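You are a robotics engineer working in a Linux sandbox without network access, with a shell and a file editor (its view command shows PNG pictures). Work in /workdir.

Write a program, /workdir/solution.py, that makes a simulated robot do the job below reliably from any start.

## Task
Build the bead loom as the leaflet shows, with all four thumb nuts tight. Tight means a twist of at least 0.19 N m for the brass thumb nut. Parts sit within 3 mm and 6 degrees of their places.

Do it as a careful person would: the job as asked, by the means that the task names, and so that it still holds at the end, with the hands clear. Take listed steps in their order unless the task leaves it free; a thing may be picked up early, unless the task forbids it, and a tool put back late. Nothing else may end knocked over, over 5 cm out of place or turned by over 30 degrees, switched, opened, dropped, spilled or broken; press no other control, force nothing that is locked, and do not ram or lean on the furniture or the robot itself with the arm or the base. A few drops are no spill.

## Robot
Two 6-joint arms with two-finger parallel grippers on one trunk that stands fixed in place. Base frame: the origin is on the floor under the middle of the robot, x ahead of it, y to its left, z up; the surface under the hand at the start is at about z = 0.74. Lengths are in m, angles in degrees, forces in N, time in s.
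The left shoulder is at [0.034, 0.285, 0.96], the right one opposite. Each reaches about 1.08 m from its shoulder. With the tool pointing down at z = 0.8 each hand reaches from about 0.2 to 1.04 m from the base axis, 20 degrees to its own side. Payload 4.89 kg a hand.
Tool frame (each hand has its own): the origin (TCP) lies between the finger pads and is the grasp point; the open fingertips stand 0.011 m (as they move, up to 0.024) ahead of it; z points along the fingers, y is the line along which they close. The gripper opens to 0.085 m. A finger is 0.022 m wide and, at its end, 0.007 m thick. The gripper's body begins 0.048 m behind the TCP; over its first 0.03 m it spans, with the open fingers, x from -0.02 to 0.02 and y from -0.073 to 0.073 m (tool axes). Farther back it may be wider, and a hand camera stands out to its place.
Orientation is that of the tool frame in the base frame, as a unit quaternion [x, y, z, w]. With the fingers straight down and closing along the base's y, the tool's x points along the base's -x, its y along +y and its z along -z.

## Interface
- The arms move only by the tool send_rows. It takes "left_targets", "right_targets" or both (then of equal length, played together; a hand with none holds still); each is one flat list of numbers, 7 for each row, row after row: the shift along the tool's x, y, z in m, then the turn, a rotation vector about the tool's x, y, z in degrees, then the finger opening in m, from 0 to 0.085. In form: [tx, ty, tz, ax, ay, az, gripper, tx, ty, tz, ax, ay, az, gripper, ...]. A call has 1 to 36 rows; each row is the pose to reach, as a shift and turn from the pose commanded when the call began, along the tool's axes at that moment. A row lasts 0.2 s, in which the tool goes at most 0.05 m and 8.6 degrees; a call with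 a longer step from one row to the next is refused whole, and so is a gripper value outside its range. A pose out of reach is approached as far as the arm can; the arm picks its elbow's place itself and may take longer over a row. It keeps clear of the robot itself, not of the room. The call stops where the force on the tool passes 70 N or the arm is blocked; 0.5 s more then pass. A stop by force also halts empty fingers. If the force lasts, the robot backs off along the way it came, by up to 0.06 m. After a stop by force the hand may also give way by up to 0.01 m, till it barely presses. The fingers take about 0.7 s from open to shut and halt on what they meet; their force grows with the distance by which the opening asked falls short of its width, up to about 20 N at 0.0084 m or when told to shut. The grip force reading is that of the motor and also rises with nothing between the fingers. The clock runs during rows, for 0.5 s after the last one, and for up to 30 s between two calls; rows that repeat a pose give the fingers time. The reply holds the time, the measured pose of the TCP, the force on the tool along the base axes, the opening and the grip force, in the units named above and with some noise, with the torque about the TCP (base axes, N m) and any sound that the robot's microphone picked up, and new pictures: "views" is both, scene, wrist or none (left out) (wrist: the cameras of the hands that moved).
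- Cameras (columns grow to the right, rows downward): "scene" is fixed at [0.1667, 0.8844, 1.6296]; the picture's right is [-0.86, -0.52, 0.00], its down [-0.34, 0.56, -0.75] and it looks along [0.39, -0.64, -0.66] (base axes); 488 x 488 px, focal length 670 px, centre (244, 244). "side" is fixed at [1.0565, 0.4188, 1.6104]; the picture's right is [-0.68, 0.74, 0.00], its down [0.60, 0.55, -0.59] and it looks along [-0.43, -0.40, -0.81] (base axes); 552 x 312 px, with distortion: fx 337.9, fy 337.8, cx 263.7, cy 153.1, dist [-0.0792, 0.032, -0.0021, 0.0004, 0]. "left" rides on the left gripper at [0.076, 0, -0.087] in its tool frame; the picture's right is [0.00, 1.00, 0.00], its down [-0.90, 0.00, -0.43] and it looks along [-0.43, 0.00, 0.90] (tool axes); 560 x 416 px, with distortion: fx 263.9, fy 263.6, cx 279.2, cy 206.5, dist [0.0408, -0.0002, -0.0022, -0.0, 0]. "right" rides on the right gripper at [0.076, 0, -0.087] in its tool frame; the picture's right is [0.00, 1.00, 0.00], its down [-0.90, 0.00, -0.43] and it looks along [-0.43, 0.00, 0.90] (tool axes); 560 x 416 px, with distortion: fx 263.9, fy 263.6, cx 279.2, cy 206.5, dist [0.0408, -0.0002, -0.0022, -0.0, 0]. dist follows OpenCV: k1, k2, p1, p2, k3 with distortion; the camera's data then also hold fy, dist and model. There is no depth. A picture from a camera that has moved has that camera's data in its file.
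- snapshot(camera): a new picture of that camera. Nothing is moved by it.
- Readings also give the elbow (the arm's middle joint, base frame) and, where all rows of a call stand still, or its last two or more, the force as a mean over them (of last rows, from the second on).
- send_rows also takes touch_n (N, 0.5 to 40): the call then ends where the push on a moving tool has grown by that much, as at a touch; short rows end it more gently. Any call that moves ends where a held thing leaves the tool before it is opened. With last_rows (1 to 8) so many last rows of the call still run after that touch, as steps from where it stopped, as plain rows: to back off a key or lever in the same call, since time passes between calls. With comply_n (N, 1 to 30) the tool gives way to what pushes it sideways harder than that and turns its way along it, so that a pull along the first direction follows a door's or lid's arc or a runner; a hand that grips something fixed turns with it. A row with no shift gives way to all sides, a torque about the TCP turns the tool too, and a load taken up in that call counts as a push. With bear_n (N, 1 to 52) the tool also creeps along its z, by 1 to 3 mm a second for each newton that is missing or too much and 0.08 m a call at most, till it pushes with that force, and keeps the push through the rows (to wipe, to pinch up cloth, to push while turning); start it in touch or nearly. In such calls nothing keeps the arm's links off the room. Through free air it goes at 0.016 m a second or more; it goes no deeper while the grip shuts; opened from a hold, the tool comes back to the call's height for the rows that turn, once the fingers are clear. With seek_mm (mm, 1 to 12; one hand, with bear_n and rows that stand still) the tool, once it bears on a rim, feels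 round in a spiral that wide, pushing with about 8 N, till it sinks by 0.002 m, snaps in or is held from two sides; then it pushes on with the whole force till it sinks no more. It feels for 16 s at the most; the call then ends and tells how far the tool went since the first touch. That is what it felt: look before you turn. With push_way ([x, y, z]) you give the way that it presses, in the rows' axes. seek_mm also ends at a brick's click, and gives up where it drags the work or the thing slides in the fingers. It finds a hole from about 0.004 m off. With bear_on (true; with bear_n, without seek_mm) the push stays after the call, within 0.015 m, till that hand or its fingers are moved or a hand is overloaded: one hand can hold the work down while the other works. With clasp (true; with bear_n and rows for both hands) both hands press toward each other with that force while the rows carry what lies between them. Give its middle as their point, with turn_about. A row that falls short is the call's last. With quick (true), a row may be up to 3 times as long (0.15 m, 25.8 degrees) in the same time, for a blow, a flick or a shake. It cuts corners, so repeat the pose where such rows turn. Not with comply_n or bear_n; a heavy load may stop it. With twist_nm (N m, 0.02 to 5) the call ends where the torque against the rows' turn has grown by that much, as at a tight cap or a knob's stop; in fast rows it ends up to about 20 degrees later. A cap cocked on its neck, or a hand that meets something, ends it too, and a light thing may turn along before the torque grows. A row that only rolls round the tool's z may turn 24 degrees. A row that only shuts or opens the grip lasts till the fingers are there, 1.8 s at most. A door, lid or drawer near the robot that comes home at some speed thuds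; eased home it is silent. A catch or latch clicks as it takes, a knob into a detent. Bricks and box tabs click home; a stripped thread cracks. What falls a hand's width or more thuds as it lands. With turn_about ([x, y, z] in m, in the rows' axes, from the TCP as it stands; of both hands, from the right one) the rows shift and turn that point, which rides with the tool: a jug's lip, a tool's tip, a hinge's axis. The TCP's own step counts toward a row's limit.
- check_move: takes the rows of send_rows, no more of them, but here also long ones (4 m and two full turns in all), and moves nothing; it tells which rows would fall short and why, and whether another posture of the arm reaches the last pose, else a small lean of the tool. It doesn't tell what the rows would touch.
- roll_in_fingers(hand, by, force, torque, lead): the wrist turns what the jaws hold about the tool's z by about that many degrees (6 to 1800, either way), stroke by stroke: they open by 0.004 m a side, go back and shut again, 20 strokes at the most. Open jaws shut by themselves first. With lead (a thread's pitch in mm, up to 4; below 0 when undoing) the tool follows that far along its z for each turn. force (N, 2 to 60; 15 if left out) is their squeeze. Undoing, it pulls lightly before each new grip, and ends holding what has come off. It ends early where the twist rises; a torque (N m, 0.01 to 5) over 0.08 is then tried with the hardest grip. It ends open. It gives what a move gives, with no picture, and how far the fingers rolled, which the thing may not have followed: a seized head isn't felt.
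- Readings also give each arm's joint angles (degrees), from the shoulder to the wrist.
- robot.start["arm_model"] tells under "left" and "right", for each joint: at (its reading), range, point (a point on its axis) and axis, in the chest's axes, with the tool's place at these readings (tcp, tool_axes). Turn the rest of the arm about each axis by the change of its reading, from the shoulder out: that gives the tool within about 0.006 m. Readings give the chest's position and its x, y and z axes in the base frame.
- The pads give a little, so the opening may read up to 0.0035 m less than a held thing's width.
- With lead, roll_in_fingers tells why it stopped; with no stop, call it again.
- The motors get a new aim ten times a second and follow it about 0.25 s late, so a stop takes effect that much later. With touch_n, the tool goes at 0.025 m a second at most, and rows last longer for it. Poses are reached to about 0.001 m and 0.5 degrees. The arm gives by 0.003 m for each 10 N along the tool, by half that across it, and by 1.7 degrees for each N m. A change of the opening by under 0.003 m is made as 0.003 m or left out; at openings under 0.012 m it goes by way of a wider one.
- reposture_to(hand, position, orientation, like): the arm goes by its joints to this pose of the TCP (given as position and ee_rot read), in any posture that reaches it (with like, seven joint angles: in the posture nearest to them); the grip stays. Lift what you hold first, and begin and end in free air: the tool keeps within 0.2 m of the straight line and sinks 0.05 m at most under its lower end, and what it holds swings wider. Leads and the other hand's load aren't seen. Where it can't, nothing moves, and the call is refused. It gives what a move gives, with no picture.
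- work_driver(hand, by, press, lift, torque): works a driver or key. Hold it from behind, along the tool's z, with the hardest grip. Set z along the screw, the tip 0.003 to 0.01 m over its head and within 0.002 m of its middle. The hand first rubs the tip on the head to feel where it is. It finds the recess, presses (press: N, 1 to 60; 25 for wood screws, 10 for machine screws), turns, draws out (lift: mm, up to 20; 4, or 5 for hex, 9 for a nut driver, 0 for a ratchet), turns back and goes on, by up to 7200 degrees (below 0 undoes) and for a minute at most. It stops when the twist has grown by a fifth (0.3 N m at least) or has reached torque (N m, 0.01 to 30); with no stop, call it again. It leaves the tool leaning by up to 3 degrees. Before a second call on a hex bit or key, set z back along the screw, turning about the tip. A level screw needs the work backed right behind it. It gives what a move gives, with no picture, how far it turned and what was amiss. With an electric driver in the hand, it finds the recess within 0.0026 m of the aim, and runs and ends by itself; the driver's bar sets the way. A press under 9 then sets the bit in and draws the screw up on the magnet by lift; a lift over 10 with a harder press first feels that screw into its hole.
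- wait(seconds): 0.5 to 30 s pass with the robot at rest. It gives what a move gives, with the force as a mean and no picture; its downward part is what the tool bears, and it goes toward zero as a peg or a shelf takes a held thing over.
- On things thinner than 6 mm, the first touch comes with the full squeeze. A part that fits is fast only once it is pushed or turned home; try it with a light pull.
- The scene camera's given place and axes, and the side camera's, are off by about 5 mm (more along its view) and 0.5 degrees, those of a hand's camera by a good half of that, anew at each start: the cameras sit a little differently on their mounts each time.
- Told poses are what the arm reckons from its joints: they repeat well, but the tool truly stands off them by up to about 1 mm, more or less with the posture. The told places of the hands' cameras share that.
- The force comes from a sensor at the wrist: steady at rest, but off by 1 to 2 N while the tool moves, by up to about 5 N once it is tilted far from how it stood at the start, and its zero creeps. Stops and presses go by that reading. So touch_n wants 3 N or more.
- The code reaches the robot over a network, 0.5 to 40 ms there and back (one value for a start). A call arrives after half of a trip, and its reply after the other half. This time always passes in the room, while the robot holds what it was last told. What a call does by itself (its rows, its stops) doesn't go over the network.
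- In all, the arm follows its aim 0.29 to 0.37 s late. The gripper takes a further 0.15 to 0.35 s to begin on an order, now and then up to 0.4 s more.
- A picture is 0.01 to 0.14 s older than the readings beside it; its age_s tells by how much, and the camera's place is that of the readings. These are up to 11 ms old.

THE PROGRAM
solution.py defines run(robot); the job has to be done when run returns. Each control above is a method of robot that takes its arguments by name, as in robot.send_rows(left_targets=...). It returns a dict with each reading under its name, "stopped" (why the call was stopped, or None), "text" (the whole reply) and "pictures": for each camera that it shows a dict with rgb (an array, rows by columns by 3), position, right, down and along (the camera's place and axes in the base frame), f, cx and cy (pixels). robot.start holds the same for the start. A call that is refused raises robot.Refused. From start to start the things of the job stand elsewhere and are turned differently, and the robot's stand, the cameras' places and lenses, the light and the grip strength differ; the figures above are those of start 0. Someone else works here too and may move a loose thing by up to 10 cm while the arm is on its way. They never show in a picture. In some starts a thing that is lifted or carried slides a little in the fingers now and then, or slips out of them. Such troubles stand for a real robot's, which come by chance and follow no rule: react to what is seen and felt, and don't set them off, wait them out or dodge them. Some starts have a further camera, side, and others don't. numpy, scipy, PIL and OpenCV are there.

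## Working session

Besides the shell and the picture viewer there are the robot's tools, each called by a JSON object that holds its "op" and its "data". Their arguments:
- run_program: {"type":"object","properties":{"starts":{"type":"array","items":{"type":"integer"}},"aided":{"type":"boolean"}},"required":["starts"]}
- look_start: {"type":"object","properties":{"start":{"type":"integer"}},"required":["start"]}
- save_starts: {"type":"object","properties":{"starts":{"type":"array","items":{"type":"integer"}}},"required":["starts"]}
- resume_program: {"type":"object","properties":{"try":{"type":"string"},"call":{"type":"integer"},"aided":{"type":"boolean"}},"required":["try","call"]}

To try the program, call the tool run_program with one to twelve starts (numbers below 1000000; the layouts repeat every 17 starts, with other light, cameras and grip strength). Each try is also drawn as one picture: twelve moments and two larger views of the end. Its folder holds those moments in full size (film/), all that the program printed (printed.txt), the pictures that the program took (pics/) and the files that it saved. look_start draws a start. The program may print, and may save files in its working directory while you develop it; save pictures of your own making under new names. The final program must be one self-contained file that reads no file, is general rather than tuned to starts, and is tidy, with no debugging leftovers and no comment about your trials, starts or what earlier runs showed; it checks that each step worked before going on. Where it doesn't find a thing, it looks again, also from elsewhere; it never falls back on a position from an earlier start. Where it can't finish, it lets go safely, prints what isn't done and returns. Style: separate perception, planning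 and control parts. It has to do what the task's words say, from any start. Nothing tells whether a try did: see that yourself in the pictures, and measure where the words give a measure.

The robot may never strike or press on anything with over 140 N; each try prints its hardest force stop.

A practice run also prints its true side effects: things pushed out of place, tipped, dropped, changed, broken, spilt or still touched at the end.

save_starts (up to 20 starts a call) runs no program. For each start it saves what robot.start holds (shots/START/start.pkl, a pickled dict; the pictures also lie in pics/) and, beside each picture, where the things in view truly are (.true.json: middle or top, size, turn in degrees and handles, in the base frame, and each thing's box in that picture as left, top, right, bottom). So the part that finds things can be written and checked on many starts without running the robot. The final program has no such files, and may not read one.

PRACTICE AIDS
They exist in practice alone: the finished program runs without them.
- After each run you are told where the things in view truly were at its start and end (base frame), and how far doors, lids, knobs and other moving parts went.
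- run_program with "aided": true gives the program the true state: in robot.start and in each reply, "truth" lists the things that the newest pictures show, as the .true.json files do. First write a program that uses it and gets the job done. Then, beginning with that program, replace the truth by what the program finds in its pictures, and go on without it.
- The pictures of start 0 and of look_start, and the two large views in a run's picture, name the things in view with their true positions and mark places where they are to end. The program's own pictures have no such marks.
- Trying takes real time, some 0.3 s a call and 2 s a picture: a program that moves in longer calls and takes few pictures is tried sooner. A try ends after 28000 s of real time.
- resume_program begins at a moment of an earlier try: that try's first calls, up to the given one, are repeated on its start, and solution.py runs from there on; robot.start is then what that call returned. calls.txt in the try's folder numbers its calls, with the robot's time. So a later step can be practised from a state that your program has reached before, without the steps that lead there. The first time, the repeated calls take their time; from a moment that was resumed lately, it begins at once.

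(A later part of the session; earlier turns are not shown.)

```bash
cd /workdir && cat src/30_search.py; cat dev/log.py; cat build.sh; cat tmp/common.py
```

```text
# ============================================================================ perception: finding things

TABLE_GUESS = 740.0
WORK_AREA = ((340, -720), (1000, 720))
EDGE_BINS = 12


class Grid:
    """A box of space cut into cells, and what some views show at each cell."""

    def __init__(self, views, low, high, step):
        self.views, self.low, self.step = views, np.array(low, float), step
        axes = [np.arange(a, b + step / 2, step) for a, b in zip(low, high)]
        points = np.stack(np.meshgrid(*axes, indexing='ij'), -1)
        self.pixels = [view.project(points).astype(np.float32) for view in views]
        self.seen = [sample(view.clear, pixels) for view, pixels in zip(views, self.pixels)]
        self.witnesses = sum(self.seen)

    def material(self, name, explained=()):
        """How much each cell looks like a material, leaving out what the views show of some known things."""
        total = witnesses = 0
        for view, pixels in zip(self.views, self.pixels):
            usable = view.clear * view.beside(explained)
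            total, witnesses = total + sample(view.material(name) * usable, pixels), witnesses + sample(usable, pixels)
        return total / np.maximum(witnesses, 1.5 if explained else 1.0)

    def edge_directions(self):
        """For a flat grid: how clearly an edge runs near each cell, for each direction of its normal."""
        total = np.zeros(self.witnesses.shape[:2] + (EDGE_BINS,), np.float32)
        for view, pixels, seen in zip(self.views, self.pixels, self.seen):
            flat = sample(view.smooth, pixels[:, :, 0])
            slope_x, slope_y = np.gradient(flat, axis=(0, 1))
            usable = cv2.erode(seen[:, :, 0], np.ones((5, 5), np.uint8))
            for k in range(EDGE_BINS):
                cos, sin = math.cos(k * np.pi / EDGE_BINS), math.sin(k * np.pi / EDGE_BINS)
                across = np.linalg.norm(cos * slope_x + sin * slope_y, axis=2)
                along = np.linalg.norm(sin * slope_x - cos * slope_y, axis=2)
                total[..., k] += cv2.dilate(ramp(across - 2.5 * along, 1, 12) * usable, np.ones((3, 3), np.uint8))
        return total / np.maximum(self.witnesses, 1)


def best_matches(evidence, templates, count, apart):
    """Slides templates over evidence[x, y, layer] and returns the best (score, cell, template index).

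    A template is (cell offsets, weights, the layers that its middle may take). Of these, the low ones are favoured.
    """
    margin = max(np.abs(offsets).max() for offsets, _, _ in templates)
    padded = np.pad(evidence.astype(np.float32).transpose(2, 0, 1), margin)
    width, depth = evidence.shape[:2]
    best, which, layer = np.full((width, depth), -1.0), np.zeros((width, depth), int), np.zeros((width, depth), int)
    for index, (offsets, weights, layers) in enumerate(templates):
        score = np.zeros((len(layers), width, depth), np.float32)
        score -= 0.015 * np.clip(np.arange(len(layers)) - 2, 0, 5)[:, None, None]
        for (x, y, z), weight in zip(offsets + margin, np.float32(weights)):
            score += weight * padded[z + layers[0]:z + layers[-1] + 1, x:x + width, y:y + depth]
        better = score.max(0) > best
        best[better], which[better], layer[better] = score.max(0)[better], index, score.argmax(0)[better] + layers[0]
    peaks = np.argwhere((best == ndimage.maximum_filter(best, 2 * apart + 1)) & (best > 0))
    found = [(best[x, y], np.array([x, y, layer[x, y]]), which[x, y]) for x, y in peaks]
    return sorted(found, key=lambda match: -match[0])[:count]


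def thinned(rows, count):
    return rows[np.random.default_rng(0).permutation(len(rows))[:count]]


def flat_candidates(shape, height, views, table, count):
    """Likely poses of a large level thing, from its edges at a height above the table."""
    grid = Grid(views, (*WORK_AREA[0], table + height), (*WORK_AREA[1], table + height), 2.0)
    evidence = cv2.GaussianBlur(grid.edge_directions(), (0, 0), 1.0)[::2, ::2]
    rows = thinned(shape.fixed_edges, 90)
    yaws, templates = np.arange(0, 180, 2.5), []
    for yaw in yaws:
        points, tangents = rows[:, :3] @ turn(Z, yaw).T, rows[:, 3:6] @ turn(Z, yaw).T
        bins = np.round((np.arctan2(tangents[:, 1], tangents[:, 0]) / np.pi + 0.5) * EDGE_BINS) % EDGE_BINS
        templates.append((np.c_[np.round(points[:, :2] / 4), bins].astype(int), np.full(len(rows), 1 / len(rows)), [0]))
    return [(score, Thing(shape, pose((*(grid.low[:2] + 4 * cell[:2]), table), turn(Z, yaws[index]))))
            for score, cell, index in best_matches(evidence, templates, count, 10)]


def find_leaflet(views, table):
    """The leaning leaflet, as a white sheet with no white in front of it or beside it."""
    grid = Grid(views, (500, -600, table), (1250, 600, table + 260), 10.0)
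    along = np.linspace(-195, 195, 14)
    sheet = [(0, y, z) for y in along for z in (12, 40, 90)]
    round_it = [(-15, y, 8) for y in along] * 2 + [(0, y, z) for y in (-230, 230) for z in (5, 15, 25, 35)] * 2
    weights = np.r_[np.full(len(sheet), 1 / len(sheet)), np.full(len(round_it), -1 / len(round_it))]
    rotations = [turn(Z, yaw) @ turn(Y, LEAFLET_LEAN) for yaw in range(-45, 46, 3)]
    templates = [(np.round(np.array(sheet + round_it) @ rotation.T / 10).astype(int), weights, [0])
                 for rotation in rotations]
    for score, cell, index in best_matches(grid.material('paper') - 0.5 * (grid.witnesses > 0), templates, 1, 5):
        if score > 0.5:
            return Thing(LEAFLET, pose(grid.low + 10 * cell, rotations[index]))
    return None


def resting_rotations(shape):
    """The ways in which a part may lie, as far as a coarse look tells them apart."""
    if shape is NUT:
        return [np.eye(3)] + [turn(Z, yaw) @ turn(X, 90) for yaw in range(0, 180, 30)]
    if shape in BARS:
        return [turn(Z, yaw) @ turn(X, 90 + pitch) for yaw in range(0, 180, 6) for pitch in (0, -9, 9, -18, 18)]
    rolls = (0, 90) if shape in (CHEEK, DISH) else (0,)
    return [turn(Z, yaw) @ turn(X, roll) for yaw in np.arange(0, 180, 7.5) for roll in rolls]


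def look_alikes(shape):
    """Changes of a part's pose that change its outline little."""
    if shape in BARS:
        return [pose(shift * Z) for shift in (0, -5, 5)] + [pose(rotation=turn(X, pitch)) for pitch in (-8, 8, -16, 16)]
    if shape is NUT:
        turns = [np.eye(3), turn(X, 180)] + [turn(Z, yaw) @ turn(X, 35) for yaw in range(0, 360, 60)]
    else:
        turns = [turn(Y if shape is CHEEK else X, angle) for angle in (0, 180, 90, -90)[:2 if shape is DISH else 4]]
    return [pose(rotation=rotation) for rotation in turns]


@functools.cache
def part_templates(shape, step, highest):
    """For each resting rotation: cells that show the part's colour, and cells round it that don't."""
    templates, reach = [], math.ceil((shape.radius + 8) / step)
    cells = np.stack(np.meshgrid(*[np.arange(-reach, reach + 1)] * 3), -1).reshape(-1, 3)
    for rotation in resting_rotations(shape):
        heights = shape.corners @ rotation[2]
        near = cells[(cells[:, 2] * step >= heights.min()) & (cells[:, 2] * step <= heights.max())]
        near = near[shape.distance(near * step @ rotation) < 12]
        distance = np.min([solid.distance(near * step @ rotation) for solid in shape.coloured], axis=0)
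        inside = thinned(near[distance < -0.5], 40)
        beside = (near[:, 2] >= np.median(inside[:, 2])) & (near[:, 2] <= inside[:, 2].max())
        outside = thinned(near[beside & (distance > 3) & (distance < (30 if shape is ROLLER else 8))], 40)
        weights = np.r_[np.full(len(inside), 1 / len(inside)), np.full(len(outside), -1 / len(outside))]
        layers = range(round(-heights.min() / step), round((highest - heights.min()) / step) + 1)
        templates.append((np.vstack([inside, outside]), weights, layers))
    return templates


def part_candidates(grid, shape, highest, known):
    """Likely poses of a kind of part whose underside is at most so high above the grid's floor."""
    rotations = resting_rotations(shape)
    explained = [thing for thing in known if thing.shape is LEAFLET or thing.shape.material == shape.material]
    matches = best_matches(grid.material(shape.material, explained), part_templates(shape, grid.step, highest), 24, 3)
    return [(score, Thing(shape, pose(grid.low + grid.step * cell, rotations[index])))
            for score, cell, index in matches if score > 0.4]


def overlap(thing, others, depth=2.5):
    """The share of a thing that would lie deeper than this inside others."""
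    points = place(thing.pose, core_points(thing.shape))
    return max([(other.distance(points) < -depth).mean() for other in others], default=0.0)


def lowered(part, others):
    """The pose, moved down as far as the part stays free of others, or up till it is."""
    heights = np.arange(-19.5, 9, 1.5)
    free = [overlap(Thing(part.shape, lifted(part.pose, height)), others, -0.5) < 0.03 for height in heights]
    return lifted(part.pose, heights[np.argmax(free)] if any(free) else 0)


def drop_height(part, others, slack=3.5):
    """How far the part would sink before it rests on something; below zero where it sits a little too deep."""
    shells = [place(part.pose, solid.shell) for solid in part.shape.solids]
    undersides = np.vstack([shell[shell[:, 2] < shell[:, 2].min() + 0.5] for shell in shells])
    least = np.inf
    for other in others:
        if np.linalg.norm((other.position - part.position)[:2]) < other.shape.radius + part.shape.radius:
            starts = place(inverse(other.pose), undersides + slack * Z)
            for solid in other.shape.solids:
                enter, leave = solid.span(starts, -other.pose[2:3, :3])
                least = enter[(enter > 0) & (leave > enter)].min(initial=least)
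    return least - slack


@functools.cache
def core_points(shape):
    return thinned(shape.filling(3.0), 150)


def levelled(part):
    """The nearest pose in which the part lies level."""
    axes = part.pose[:3, :3].T
    if part.shape in BARS or part.shape is NUT and abs(axes[2, 2]) < 0.5:
        tilted, straight = axes[2], axes[2] * (1, 1, 0)
    else:
        tilted = axes[2 if part.shape is NUT else np.abs(axes[:, 2]).argmax()]
        straight = Z * np.sign(tilted[2])
    return pose(part.position, align(tilted, straight) @ axes.T)


def spun_level(part):
    """The same pose; a round part that does not stand upright is spun so that its x is level."""
    axis = part.pose[:3, 2]
    if part.shape not in (NUT, *BARS) or abs(axis[2]) > 0.9999:
        return part.pose
    across = unit(np.cross(Z, axis))
    return pose(part.position, np.c_[across, np.cross(axis, across), axis])


def settled(guess, views, others):
    """The part fitted in the attitude that the views bear out best; level, upright and resting where in doubt."""
    starts = [Thing(guess.shape, guess.pose @ change) for change in look_alikes(guess.shape)]
    trials = []
    for start in [guess.pose] + [lowered(start, others) for start in starts]:
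        free = Thing(guess.shape, start)
        trials.append((fit(free, views, others, FREE), free, 1.0))
        level = Thing(guess.shape, levelled(free))
        if gap_between(level.pose, free.pose)[1] < 15:
            trials.append((fit(level, views, others, UPRIGHT, (2, 1.5)), level, 1.1))
            drop = drop_height(level, others)
            if abs(drop) < 3:
                rested = Thing(guess.shape, lifted(level.pose, -drop))
                trials.append((fit(rested, views, others, FLAT, (2, 1.5)), rested, 1.3))

    def merit(trial):
        match, part, favour = trial
        part.pose = spun_level(part)
        favour *= (1.1 if part.tilt < 45 else 1) * (1 - 0.25 * ramp(drop_height(part, others), 2, 4))
        return match.evidence * favour * (1 - overlap(part, others, 1.5))

    return max(trials, key=merit)[:2]


def detect_parts(views, spot, radius, table, wanted, known, earlier, highest):
    """Loose parts round a spot: at most wanted[shape] of each kind, none of them inside a known thing.

    Where parts were seen earlier is tried first. Guesses that take up the same room compete.
    """
    grid = Grid(views, (*(spot[:2] - radius), table), (*(spot[:2] + radius), table + highest + 48), 3.0)
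    found = []
    for shape, count in wanted.items():
        shares, merits = {}, {}
        guesses = [(0.6, part) for part in earlier if part.shape is shape]
        for score, guess in guesses + part_candidates(grid, shape, highest, known + found):
            rivals = [part for part in merits if overlap(guess, [part]) > 0.1]
            if any(shares[rival] > 0.65 for rival in rivals):
                continue
            others = known + found + [part for part in merits if part not in rivals]
            match, part = settled(guess, views, others)
            if (match.share > max([0.4 if shape is SPRING else 0.5] + [shares[rival] for rival in rivals])
                    and score + match.share > 1.1 and overlap(part, others) < 0.15
                    and gap_between(guess.pose, part.pose)[0] < 22):
                merits = {other: merit for other, merit in merits.items() if other not in rivals}
                shares[part], merits[part] = match.share, score + 2 * match.share
        found += sorted(merits, key=merits.get, reverse=True)[:count]
    return found


# ---- development wrapper (never part of the final program)
import pickle, time, traceback
np.set_printoptions(precision=1, suppress=True, linewidth=200)
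_F = open('log.txt', 'w'); _S = dict(b=None, T=None, t=0, n=0); _REC = []
_TN = {'cheek': 'loom cheek', 'keeper': 'axle keeper', 'dish': 'bead dish', 'spring bar': 'spring bar', 'roller': 'warp roller', 'nut': 'brass thumb nut'}
def L(*a): print(f"[{_S['t']:5.0f} #{_S['n']}]", *a, file=_F, flush=True)
def _truth(name, near):
    T = [x for x in (_S['T'] or []) if x['name'] == _TN.get(name, name)]
    if not T: return None
    return min(T, key=lambda x: np.linalg.norm(np.array(x['centre']) * 1000 - near))
def _err(thing):
    x = _truth(thing.shape.name, thing.position)
    return '' if x is None else f"truth-est {np.array(x['centre']) * 1000 - thing.position} yaw {x['yaw']} tilt {x['tilt']}"
def _keep(tag, views, **k):
    _REC.append((tag, _S['n'], [(v.side, v.picture, v.opening, v.camera.error.copy(), v.camera.bias.copy(), v.camera.cast.copy()) for v in views], _S['T'], k))
def _wrap(cls, name):
    def deco(f):
        old = getattr(cls, name); setattr(cls, name, lambda self, *a, **k: f(old, self, *a, **k))
    return deco
@_wrap(Arm, 'send')
def _(old, self, poses, opening=None, look=False, **o):
    old(self, poses, opening, look, **o); r = self.reply; _S['t'] = r['time_s']; _S['n'] += 1
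    if self.view is not None: self.view.side, self.view.picture = self.side, r['pictures'][self.side]
    if r.get('truth') and self.view is not None: _S['T'] = r['truth']
    _S['g'] = max(_S.get('g', 0), r[self.side + '_grasp_force'])
    for line in r['text'].split('\n'):
        if 'sound' in line.lower() or 'heard' in line.lower(): L(' SOUND', line[:150])
    if self.stopped or _S.get('v'):
        w = _S['b'].world; p = place(self.tool, self.load.position) if self.load else self.tool[:3, 3]
        L('   .' if _S.get('v') else ' stop', place(inverse(w.base.pose), p) if w.base else p, f'yaw {yaw_of(self.tool):.1f} F', self.force, f'Tz {self.twist} w {self.opening:.1f}', (self.stopped or '').split(':', 1)[-1][:50])
def _state(w):
    return dict(table=w.table, base=w.base and w.base.pose.copy(), leaf=w.leaflet and w.leaflet.pose, trays=[(t.shape is BAR_TRAY, t.pose.copy()) for t in w.trays], mat=w.mat, ends=dict(w.table_ends),
                loose=[(p.shape.name, p.pose.copy()) for p in w.loose], filled=[SEATS.index(s) for s in w.filled])
@_wrap(Builder, 'survey')
def _(old, self):
    old(self); w = self.world
    L('survey', w.base.position, f'{heading(w.base.pose[:3, 0]):.1f}', 'bias', self.arms['right'].camera.bias, 'trays', len(w.trays), 'ends', *w.table_ends.values(), 'missing', [k.name for k in w.missing().elements()])
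@_wrap(World, 'update_parts')
def _(old, self, views, spot, radius):
    before = _state(self); t = time.time(); old(self, views, spot, radius); _keep('inspect', views, spot=spot, radius=radius, before=before, after=_state(self))
    L(' inspect', spot[:2], radius, 'missing', [k.name for k in self.missing().elements()], f'{time.time() - t:.0f}s')
@_wrap(Builder, 'plan')
def _(old, self, seat):
    m = old(self, seat)
    if m is None: L('PLAN', SEATS.index(seat), 'in seat already'); return m
    g = m.grasp
    L(f'PLAN {SEATS.index(seat)} {g.part.shape.name} {m.side} {"seat" if m.seat else "mat"} cost {m.cost:.1f} lean {g.lean} w {g.width:.0f} open {g.opening:.0f} yaw {yaw_of(g.tool):.0f} tilt {g.part.tilt:.0f} at', g.part.position, _err(g.part)); return m
@_wrap(World, 'still_there')
def _(old, self, part, view, earlier):
    p0 = part.pose.copy(); r = old(self, part, view, earlier); _keep('hover', [view], part=(part.shape.name, p0), ok=r, state=_state(self))
    L(' hover', r, part.position - p0[:3, 3], f'{Match(part, [view], self.things(part)).share:.2f}'); return r
_held = held_pose
def held_pose(load, view):
    H, slid = _held(load, view); d = pose_twist(H @ inverse(load.pose)); _keep('held', [view], load=(load.shape.name, load.pose.copy()))
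    L(' held', 'SLID' if slid else '', H[:3, 3] - load.position, f'pitch {math.degrees(d[4]):.1f}', '%.2f->%.2f' % tuple(Match(Thing(load.shape, view.tool @ p), [view]).share for p in (load.pose, H)), f'w {view.opening:.1f}', _err(Thing(load.shape, view.tool @ load.pose))); return H, slid
@_wrap(World, 'track_base')
def _(old, self, views, others=()):
    p0 = self.base.pose.copy(); r = old(self, views, others); d = gap_between(p0, self.base.pose)
    if not r or d[0] > .5 or d[1] > .3: L(' track', r, len(views), self.base.position - p0[:3, 3], f'{d[1]:.2f}', f'{Match(self.base, views, self.things(self.base) + list(others)).share:.2f}')
    if not r: _keep('track', views, state=_state(self))
    return r
@_wrap(Builder, 'insert')
def _(old, self, arm, seat, target):
    _S['v'] = 1; n = _S['n']
    try: h = old(self, arm, seat, target)
    finally: _S['v'] = 0
    L(f' inserted {h:.1f} in {_S["n"] - n} calls'); return h
@_wrap(Builder, 'screw_down')
def _(old, self, arm, seat, height):
    _S['v'] = 1; n = _S['n']
    try: t = old(self, arm, seat, height)
    finally: _S['v'] = 0
    L(f' twist {t:.3f} in {_S["n"] - n} calls, grip', _S['g']); _S['g'] = 0; return t
@_wrap(World, 'is_home')
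def _(old, self, seat, views):
    r = old(self, seat, views); _keep('seated', views, seat=SEATS.index(seat), state=_state(self))
    part = self.seated(seat); share = fit(part, views, self.things(seat), looseness((1, 1, 3), 2), (5, 3, 2, 1.5)).share
    L(' SEATED', SEATS.index(seat), r, f'{share:.2f}', np.array(self.misplacement(seat, part)), _err(self.seated(seat))); return r
@_wrap(World, 'doubtful_seats')
def _(old, self, views):
    r = old(self, views)
    if r: L(' DOUBT', [SEATS.index(s) for s in r])
    return r
_init = Setback.__init__
def _sb(self, reason, spot=None): _init(self, reason, spot); L('SETBACK', reason, spot)
Setback.__init__ = _sb
def run(robot):
    b = _S['b'] = Builder(robot); t = time.time()
    try: _setup(b) if '_setup' in globals() else None; b.build(); b.withdraw()
    except Exception: L(traceback.format_exc()); raise
    finally:
        L('END', len(b.world.filled), f'real {time.time() - t:.0f}s cpu {time.process_time():.0f}s')
        for k, r in enumerate(_REC):
            _REC[k] = (*r[:2], [(s, {**p, 'rgb': cv2.imencode('.png', np.asarray(p['rgb']))[1]}, *x) for s, p, *x in r[2]], *r[3:])
        pickle.dump(_REC, open('rec.pkl', 'wb'))
#!/bin/bash
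cat /workdir/src/*.py "$@" > /workdir/solution.py
import pickle, sys, glob, json, time
sys.path.insert(0,'/workdir/tmp'); from mont import mont
for f in sorted(glob.glob('/workdir/src/*.py')): exec(compile(open(f).read(),f,'exec'))
np.set_printoptions(precision=2,suppress=True,linewidth=170)
def draw(view,things,others=(),box=None,z=3,pad=12,hand=True):
    E=[Edges(t,view,([view.hand] if hand else [])+[o for o in others if o is not t]).measure(2) for t in things]
    uv=np.vstack([e.pixels for e in E]+[view.project(np.array([t.position for t in things]))])
    if box is None: box=np.r_[np.clip(uv.min(0)-pad,0,view.size-20),np.maximum(uv.max(0)+pad,20)].astype(int)
    box=np.array(box)
    im=cv2.resize(view.rgb[box[1]:box[3],box[0]:box[2],::-1],None,fx=z,fy=z,interpolation=cv2.INTER_CUBIC)
    for e in E:
        for p,a in zip((e.pixels-box[:2]+.5)*z-.5,e.agreement()): cv2.circle(im,(int(p[0]*16),int(p[1]*16)),int(8+3*z),(0,255,0) if a>.5 else (255,0,255),-1,cv2.LINE_AA,4)
    return im
def truth(s,name): return [pose(np.array(t['centre'])*1000,turn(Z,t['yaw'])) for t in json.load(open(f'/workdir/shots/{s}/pics/000_side.true.json'))['things'] if t['name']==name]
STARTS=(0,2,3,5,7,9,10,12,13,15)
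def load(s,run='013'):
    out,T=pickle.load(open(f'/workdir/runs/{run}_start{s}/out.pkl','rb'))
    cams={k:Camera() for k in ('left','right')}; V={}
    for tag,side,pic,op in out: V.setdefault((tag,side),[]).append(View(pic,cams[side],min(op,85)))
    get=lambda n:[pose(np.array(x['centre'])*1000,turn(Z,x['yaw'])) for x in T if x['name']==n]
    return cams,V,get
def loadcal(s):
    cams,V,get=load(s); r=pickle.load(open('/workdir/tmp/cal.pkl','rb'))[s]
    for k in cams: cams[k].error,cams[k].cast=r[k][:2]
    return cams,V,get,Thing(BASE,r['right'][2])
def ortho(v,F,hx,hy,z,step=0.5):
    P=np.stack(np.meshgrid(np.arange(-hx,hx+step/2,step),np.arange(hy,-hy-step/2,-step),[z]),-1)[:,:,0]
    return sample(v.rgb[:,:,::-1].astype(np.float32),v.project(place(F,P))).astype(np.uint8)
SH={s.name:s for s in (CHEEK,KEEPER,NUT,DISH,ROLLER,SPRING)}
def rec(name):
    R=pickle.load(open(f'/workdir/runs/{name}/rec.pkl','rb')); out=[]
    for tag,n,vs,T,k in R:
        V=[]
        for side,p,op,err,bias,cast in vs:
            c=Camera(); c.error,c.bias,c.cast=err,bias,cast
            v=View({**p,'rgb':cv2.imdecode(p['rgb'],-1)},c,op); v.side=side; V.append(v)
        out.append((tag,n,V,T,k))
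    return out
def world_of(st):
    w=World(); w.table=st['table']; w.base=Thing(BASE,st['base'].copy()); w.leaflet=None if st['leaf'] is None else Thing(LEAFLET,st['leaf'])
    w.trays=[Thing(BAR_TRAY if b else PLAIN_TRAY,p.copy()) for b,p in st['trays']]; w.mat=st['mat']; w.table_ends=st.get('ends',dict(left=775,right=625))
    w.loose=[Thing(SH[n],p.copy()) for n,p in st['loose']]; w.filled=[SEATS[i] for i in st['filled']]
    return w
def pics(run,side,first,count,cam=None,openings=None):
    import os
    fs=sorted(f for f in os.listdir(f'/workdir/runs/{run}/pics') if f.endswith(side+'.json') and not f.startswith('000'))[first:first+count]
    cam=cam or Camera(); V=[]
    for i,f in enumerate(fs):
        p=json.load(open(f'/workdir/runs/{run}/pics/{f}')); p['rgb']=cv2.imread(f'/workdir/runs/{run}/pics/{f[:-4]}png')[:,:,::-1].copy()
        V.append(View(p,cam,openings[i] if openings else 85.0))
    return V
```

```bash
cd /workdir && grep -h -E "SETBACK|SLID|SOUND" runs/016_start*/log.txt | cut -c1-170 | head -70; grep -n -B8 -A14 "slipped" runs/016_start19/log.txt | cut -c1-200 | head -70
```

```text
[  478 #158]  held SLID [-0.1 -0.  -4.3] pitch 4.3 0.42->0.65 w 13.7 truth-est [-0.6 -0.1  2.6] yaw -100.0 tilt 12
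[  658 #221] SETBACK the fingers did not close on the keeper [580.4 265.9 752.5]
[  756 #254]  held SLID [-1.5  0.   1.5] pitch 0.5 0.50->0.72 w 63.8 truth-est [-0.5  0.3  1.6] yaw -88.0 tilt 0
[  320 #105] SETBACK the cheek slipped [690.6  37.9 842.2]
[  325 #107] SETBACK the left hand did not arrive [579.5  45.3 843.1]
[  328 #109] SETBACK the left hand did not arrive [579.8  44.7 866.7]
[  331 #111] SETBACK the left hand did not arrive [579.9  45.2 872. ]
[  334 #113] SETBACK the left hand did not arrive [579.8  45.4 881.5]
[  335 #114]  SOUND heard: thud
[  335 #114] SETBACK the cheek slipped [ 528.3  211.9 1072.2]
[  893 #310]  held SLID [-0.5  0.   1.9] pitch 0.8 0.26->0.67 w 64.0 truth-est [-0.7  0.7  1.7] yaw -92.0 tilt 0
[ 1552 #622]  held SLID [ 0.2  0.  -1.6] pitch -1.8 0.44->0.86 w 23.2 truth-est [0.1 0.3 1.3] yaw 153.0 tilt 1
[  375 #121]  held SLID [ 0.4 -0.   0.4] pitch -0.0 0.37->0.53 w 49.9 truth-est [-0.2 -0.   0.3] yaw -1.0 tilt 0
[  382 #124] SETBACK the dish slipped [ 764.1 -136.2  844.4]
[  390 #126] SETBACK the dish slipped [ 608.8 -135.   785.1]
[  416 #134] SETBACK there is no dish to take where one was seen [ 764.6 -137.9  768.7]
[  438 #140] SETBACK there is no dish to take where one was seen [ 765.3 -137.9  767.8]
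[  773 #258]  held SLID [-2.2  0.   2.2] pitch 1.4 0.39->0.71 w 64.0 truth-est [-0.1 -0.8  1.6] yaw -83.0 tilt 0
[  818 #273]  held SLID [-2.2 -0.   2.1] pitch -0.0 0.38->0.68 w 64.0 truth-est [-0.2 -0.   1.7] yaw -90.0 tilt 0
[  879 #296]  held SLID [-2.1  0.   2.1] pitch 0.4 0.41->0.69 w 64.0 truth-est [-0.5 -0.2  1.6] yaw -83.0 tilt 0
[  931 #316]  held SLID [-1.9  0.1  2. ] pitch -0.1 0.44->0.67 w 64.0 truth-est [0.1 0.2 1.6] yaw -83.0 tilt 0
[  364 #119]  held SLID [0.6 0.  0.1] pitch -0.2 0.36->0.52 w 50.0 truth-est [ 0.2 -1.2  0. ] yaw 0.0 tilt 0
[  420 #139]  held SLID [-0.7 -0.1 -1.8] pitch 2.2 0.34->0.54 w 13.6 truth-est [-0.  -0.9  2.1] yaw -90.0 tilt 1
[  761 #260]  held SLID [-1.6 -0.1  1.1] pitch -0.3 0.32->0.70 w 64.0 truth-est [ 0.2 -1.1  1.4] yaw -90.0 tilt 1
[  815 #280]  held SLID [-1.4 -0.1  1.2] pitch -0.6 0.47->0.68 w 64.0 truth-est [-0.8 -0.3  1.4] yaw -90.0 tilt 1
[  888 #301]  held SLID [-0.2 -0.  -1. ] pitch -2.4 0.48->0.81 w 23.2 truth-est [-58.8  13.8   1. ] yaw 90.0 tilt 0
[ 1544 #594]  held SLID [ 0.6 -0.1 -1.9] pitch -9.2 0.51->0.75 w 24.4 truth-est [ 20.9 125.   69.2] yaw -146.0 tilt 0
[  485 #161] SETBACK the fingers did not close on the spring bar [ 664.4 -468.4  757.6]
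[  538 #174]  held SLID [-0.1 -0.4  0.9] pitch -0.0 0.33->0.48 w 13.7 truth-est [0.3 0.7 5.1] yaw 175.0 tilt 17
[  545 #177]  held SLID [ 3.   0.3 -3.4] pitch 4.1 0.45->0.68 w 13.7 truth-est [ 0.2 -0.1  4.8] yaw 84.0 tilt 13
[  607 #201] SETBACK the roller slipped [ 689.7 -439.4  874.6]
[  776 #255]  held SLID [-1.9 -0.   1.4] pitch 0.1 0.24->0.75 w 64.1 truth-est [-0.2  0.3  2.4] yaw -89.0 tilt 0
[  829 #275]  held SLID [-1.7 -0.   1.4] pitch 0.3 0.35->0.71 w 64.1 truth-est [-0.3 -0.   2.4] yaw -90.0 tilt 0
[  882 #295]  held SLID [-1.6 -0.   1.6] pitch 0.1 0.50->0.78 w 64.1 truth-est [-0.3  0.1  2.4] yaw -89.0 tilt 0
[  895 #302]  held SLID [-0.1 -0.1 -1. ] pitch 0.5 0.33->0.73 w 64.1 truth-est [-1.7  1.   4.8] yaw -97.0 tilt 2
[  940 #319]  held SLID [-1.5 -0.   1.2] pitch 0.7 0.33->0.73 w 64.1 truth-est [-0.3  0.4  2.3] yaw -89.0 tilt 0
[  946 #322]  held SLID [-0.1 -0.   1.1] pitch -0.2 0.35->0.72 w 64.1 truth-est [-1.4  0.8  2.6] yaw -97.0 tilt 0
[ 1006 #341]  held SLID [ 1.1  0.  -2.4] pitch -0.5 0.57->0.82 w 24.9 truth-est [-18.5 -78.2   2. ] yaw -169.0 tilt 0
[ 1186 #434]  held SLID [-0.6 -0.  -0.3] pitch -0.9 0.43->0.86 w 23.2 truth-est [-0.   0.2  1. ] yaw -6.0 tilt 0
[ 1545 #620]  held SLID [-0.1  0.  -1.7] pitch -1.2 0.25->0.86 w 23.2 truth-est [0.7 0.6 2. ] yaw 153.0 tilt 0
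[  135 #38]  held SLID [-0.6 -0.  -0. ] pitch 0.4 0.57->0.84 w 64.0 truth-est [-0.6  0.2  1.2] yaw -92.0 tilt 0
[  639 #223]  held SLID [-1.5 -0.   1. ] pitch -0.7 0.33->0.72 w 64.0 truth-est [-0.9 -0.1  1.8] yaw -92.0 tilt 0
[  740 #261]  held SLID [-1.8  0.   1.5] pitch 0.2 0.32->0.62 w 64.0 truth-est [ 0.  -0.5  1.7] yaw -92.0 tilt 0
[  846 #301]  held SLID [-1.8 -0.   1.2] pitch 0.4 0.24->0.69 w 64.0 truth-est [-0.7 -0.5  1.7] yaw -92.0 tilt 0
[ 1477 #601]  held SLID [-0.1 -0.  -1.1] pitch -2.8 0.51->0.82 w 23.0 truth-est [0.2 0.3 1.2] yaw 118.0 tilt 1
[  648 #224]  held SLID [-1.2 -0.   1. ] pitch 0.1 0.51->0.73 w 64.0 truth-est [-0.2  0.4  2.3] yaw -96.0 tilt 0
[  708 #245]  held SLID [-1.1  0.   2.8] pitch -0.1 0.15->0.70 w 64.0 truth-est [-0.9  0.7  0.7] yaw -97.0 tilt 0
[  810 #283]  held SLID [-1.5  0.   2.8] pitch 0.1 0.40->0.71 w 64.0 truth-est [-0.9  0.2  1.1] yaw -97.0 tilt 0
[  860 #302] SETBACK the keeper has moved [743.4 233.  751.7]
[  645 #223]  held SLID [-1.3 -0.   1. ] pitch -0.6 0.44->0.73 w 64.0 truth-est [-0.6 -0.1  1.5] yaw -90.0 tilt 0
[  701 #243]  held SLID [-0.9 -0.1  0.5] pitch -0.3 0.42->0.70 w 64.0 truth-est [-0.7 -0.2  1.6] yaw -89.0 tilt 1
[  756 #263]  held SLID [-1.3 -0.1  1. ] pitch 0.3 0.46->0.71 w 64.0 truth-est [-0.6  0.   1.5] yaw -89.0 tilt 0
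[ 1549 #633]  held SLID [-2.2  0.1  1.4] pitch -9.7 0.39->0.67 w 23.2 truth-est [77.9 23.9 55.3] yaw -150.0 tilt 0
[  125 #37]  held SLID [ 0.4  1.  -0.1] pitch -0.1 0.31->0.75 w 65.0 truth-est [-1.  -0.   2.7] yaw -92.0 tilt 0
[  131 #40] SETBACK the base has moved None
[  245 #72]  held SLID [ 0.5  1.  -0.3] pitch -0.3 0.32->0.80 w 64.2 truth-est [-0.9  0.5  2.7] yaw -92.0 tilt 0
[  250 #75] SETBACK the base has moved None
[  379 #109]  held SLID [1.  0.3 9.5] pitch 2.1 0.14->0.75 w 63.8 truth-est [-1.8 -0.6 -6.2] yaw -90.0 tilt 1
[  414 #122]  held SLID [ 0.4  1.  -0.2] pitch -0.5 0.31->0.77 w 64.2 truth-est [-1.   0.4  2.7] yaw -92.0 tilt 0
[  420 #125] SETBACK the base has moved None
[  582 #172]  held SLID [ 0.2  1.  -0. ] pitch 0.0 0.35->0.79 w 64.2 truth-est [-0.9  0.3  2.7] yaw -91.0 tilt 0
[  589 #175] SETBACK the base has moved None
[  718 #209]  held SLID [0.2 0.2 2.5] pitch 0.6 0.23->0.76 w 63.8 truth-est [-1.  -0.7  0.1] yaw -90.0 tilt 0
[  752 #222]  held SLID [ 0.2  0.9 -0.3] pitch 0.1 0.37->0.80 w 64.2 truth-est [-0.1 -0.1  2.7] yaw -91.0 tilt 0
[  758 #225] SETBACK the base has moved None
[  872 #257]  held SLID [ 0.5  1.  -0.5] pitch -0.1 0.38->0.81 w 64.2 truth-est [-1.1 -0.1  2.7] yaw -90.0 tilt 0
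[  878 #260] SETBACK the base has moved None
[  901 #268] SETBACK the cheek slipped [569.8  29.6 896.9]
[  904 #269] SETBACK the cheek slipped [ 520.2  240.  1101. ]
[ 1024 #303]  held SLID [-0.1  1.   0.1] pitch 0.3 0.38->0.80 w 64.2 truth-est [-0.7 -0.3  2.6] yaw -92.0 tilt 0
39-[  304 #97]  hover True [ 0.  0. -0.] 0.94
40-[  309 #99]  held  [ 0.  -0.  -0.2] pitch 0.2 0.85->0.87 w 64.0 truth-est [-0.1  0.   1.2] yaw -92.0 tilt 0
41-[  313 #101]    . [105.   41.1 127.5] yaw -2.1 F [-0.3  0.1 -0.1] Tz 0.01 w 64.0 
42-[  314 #102]    . [105.1  39.6 122.1] yaw -2.1 F [-0.7  0.5  0.5] Tz 0.01 w 64.0 
43-[  314 #102]  held  [-0.  -0.  -0.1] pitch -0.3 0.85->0.85 w 64.0 truth-est [-0.7  0.4  1. ] yaw -92.0 tilt 0
44-[  316 #103]    . [105.2  39.9 113.6] yaw -2.1 F [-0.3  0.6  0.6] Tz 0.02 w 64.0 
45-[  319 #104]    . [105.1  40.5  83.7] yaw -1.7 F [ 0.3 -0.3  1. ] Tz 0.01 w 51.6  the held thing left the tool; the commanded pose 
46-[  320 #105]    . [105.2  40.3  83. ] yaw -1.8 F [-0.2  0.   2.1] Tz 0.01 w 5.7  the force on the tool changed by as much as was a
47:[  320 #105] SETBACK the cheek slipped [690.6  37.9 842.2]
48-[  325 #107]  stop [109.  151.5  83.9] yaw -0.1 F [-1.1  0.5 -1.1] Tz 0.01 w 5.7  the force on the tool changed by as much as was a
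49-[  325 #107] SETBACK the left hand did not arrive [579.5  45.3 843.1]
50-[  328 #109]  stop [108.4 151.1 107.5] yaw -0.1 F [ 0.7 -0.1 -4. ] Tz 0.0 w 5.7  the force on the tool changed by as much as was a
51-[  328 #109] SETBACK the left hand did not arrive [579.8  44.7 866.7]
52-[  331 #111]  stop [108.9 151.1 112.8] yaw 0.5 F [ 0.1  0.  -4.1] Tz 0.0 w 5.7  the force on the tool changed by as much as was a
53-[  331 #111] SETBACK the left hand did not arrive [579.9  45.2 872. ]
54-[  334 #113]  stop [109.2 151.2 122.3] yaw -0.1 F [-0.2  0.4 -4.3] Tz 0.0 w 5.7  the force on the tool changed by as much as was a
55-[  334 #113] SETBACK the left hand did not arrive [579.8  45.4 881.5]
56-[  335 #114]  SOUND heard: thud
57-[  335 #114]  stop [273.8 207.9 313. ] yaw -0.1 F [-0.9  0.1  0.4] Tz 0.0 w 0.0  the held thing left the tool; the commanded pose 
58:[  335 #114] SETBACK the cheek slipped [ 528.3  211.9 1072.2]
59-[  380 #131]  inspect [ 705.9 -363.7] 210 missing ['cheek'] 14s
60-[  409 #137]  inspect [758.1 254.5] 210 missing ['cheek'] 3s
61-[  409 #137] survey [547.  125.4 738.8] 105.5 bias [-0.1  0.1 -1.5] trays 2 ends 715.0 725.0 missing ['cheek']
62-[  422 #140]  inspect [528.3 211.9] 210 missing [] 2s
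63-[  433 #143]  inspect [480.8 215.9] 120 missing [] 2s
64-[  433 #143] PLAN 3 cheek left seat cost 0.1 lean 0 w 64 open 78 yaw 4 tilt 0 at [481.  216.  784.7] truth-est [-0.  -0.   1.3] yaw -86.0 tilt 0
65-[  441 #146]  hover True [ 0.  -0.1 -0. ] 0.89
66-[  447 #148]  held  [ 0.2 -0.   0.1] pitch 0.2 0.68->0.76 w 64.0 truth-est [-0.  -0.2  1.3] yaw -86.0 tilt 0
67-[  450 #150]    . [105.4  39.9 127.9] yaw 15.5 F [-0.4 -0.1  0.4] Tz -0.01 w 64.0 
68-[  451 #151]    . [105.   39.8 122.6] yaw 15.5 F [-0.7  0.8  0.9] Tz 0.01 w 64.0 
69-[  451 #151]  held  [-0.1 -0.  -0.1] pitch -0.6 0.84->0.87 w 64.0 truth-est [-0.4  0.2  1.7] yaw -74.0 tilt 0
70-[  452 #152]    . [105.2  40.1 114.2] yaw 15.5 F [0.  0.2 0.2] Tz 0.01 w 64.0 
71-[  459 #153]    . [105.   39.8  42.9] yaw 15.5 F [-0.2  0.6 -0.2] Tz 0.0 w 64.0  the force on the tool changed by as much as was a
72-[  459 #153]  inserted 0.9 in 4 calls
```

```bash
cd /workdir && cat tmp/s2.py tmp/c2.py tmp/h1.py | head -80; (OMP_NUM_THREADS=1 python3 tmp/s2.py > tmp/s2.out 2>&1 &) ; (OMP_NUM_THREADS=1 python3 tmp/c2.py > tmp/c2.out 2>&1 &)
```

```text
exec(open('/workdir/tmp/common.py').read())
_m=World.misplacement; last=[0]
def mp(self,s,p): last[0]=_m(self,s,p); return last[0]
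World.misplacement=mp
for run in sorted(glob.glob('runs/01[56]_*')):
    line=run[9:]
    for tag,n,V,T,k in rec(run[5:]):
        if tag=='seated':
            w=world_of(k['state']); s=SEATS[k['seat']]; ok=w.is_home(s,V)
            if not ok or last[0][0]>1.5 or abs(last[0][1])>1.5 or last[0][2]>2.5: line+=f" {k['seat']}{'' if ok else ' NOT'}{np.round(last[0],1)}"
    print(line)
exec(open('/workdir/tmp/common.py').read())
import re
ims=[]
for run in sorted(glob.glob('runs/01[56]_*')):
    run=run[5:]; T=truth(int(run.split('start')[1]),'loom base')[0]; line=run[4:]
    R=pickle.load(open(f'/workdir/runs/{run}/rec.pkl','rb')); old={}
    for r in R:
        for v in r[2]: old.setdefault(v[0],v[3])
    for side in ('left','right'):
        V=pics(run,side,2,3,openings=[85,85,35]); b=Thing(BASE,pose((T[0,3]+1,T[1,3]-1,740),T[:3,:3]@turn(Z,1.2))); c=V[0].camera
        t=time.time(); g=rough_camera_shift(V); t=time.time()-t; m=calibrate(c,V,b)
        ps=np.mean([Match(Thing(pads_shape(v.opening),v.tool),[v]).share for v in V]) if 0 else np.mean([Edges(Thing(pads_shape(v.opening),v.tool),v,[]).measure(2).agreement().mean() for v in V])
        e=pose_twist(c.error)*[1,1,1,57,57,57]; d=e-pose_twist(old[side])*[1,1,1,57,57,57]
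        line+=f' | {m.share:.2f} pad {ps:.2f} z{b.position[2]:.1f} dyaw {wrap(heading(b.pose[:3,0])-heading(T[:3,0])):.1f} {np.round(e,1)} g{np.abs(g-e[:3]).max():.1f} d{np.abs(d[:3]).max():.1f}'
    print(line)
print(t)
exec(open('/workdir/tmp/common.py').read())
R=rec(sys.argv[1]); ims=[]
for tag,n,V,T,k in R:
    if tag=='held' and str(n) in sys.argv[2:]:
        v=V[0]; load=Thing(SH[k['load'][0]],k['load'][1]); H,s=held_pose(load,v)
        for p in (load.pose,H): ims.append(draw(v,[Thing(load.shape,v.tool@p)],z=3,pad=15))
        ims.append(draw(v,[Thing(load.shape,v.tool@p)],z=3,pad=15)*0+0) if 0 else None
mont(ims,2,'/workdir/tmp/m.png')
```

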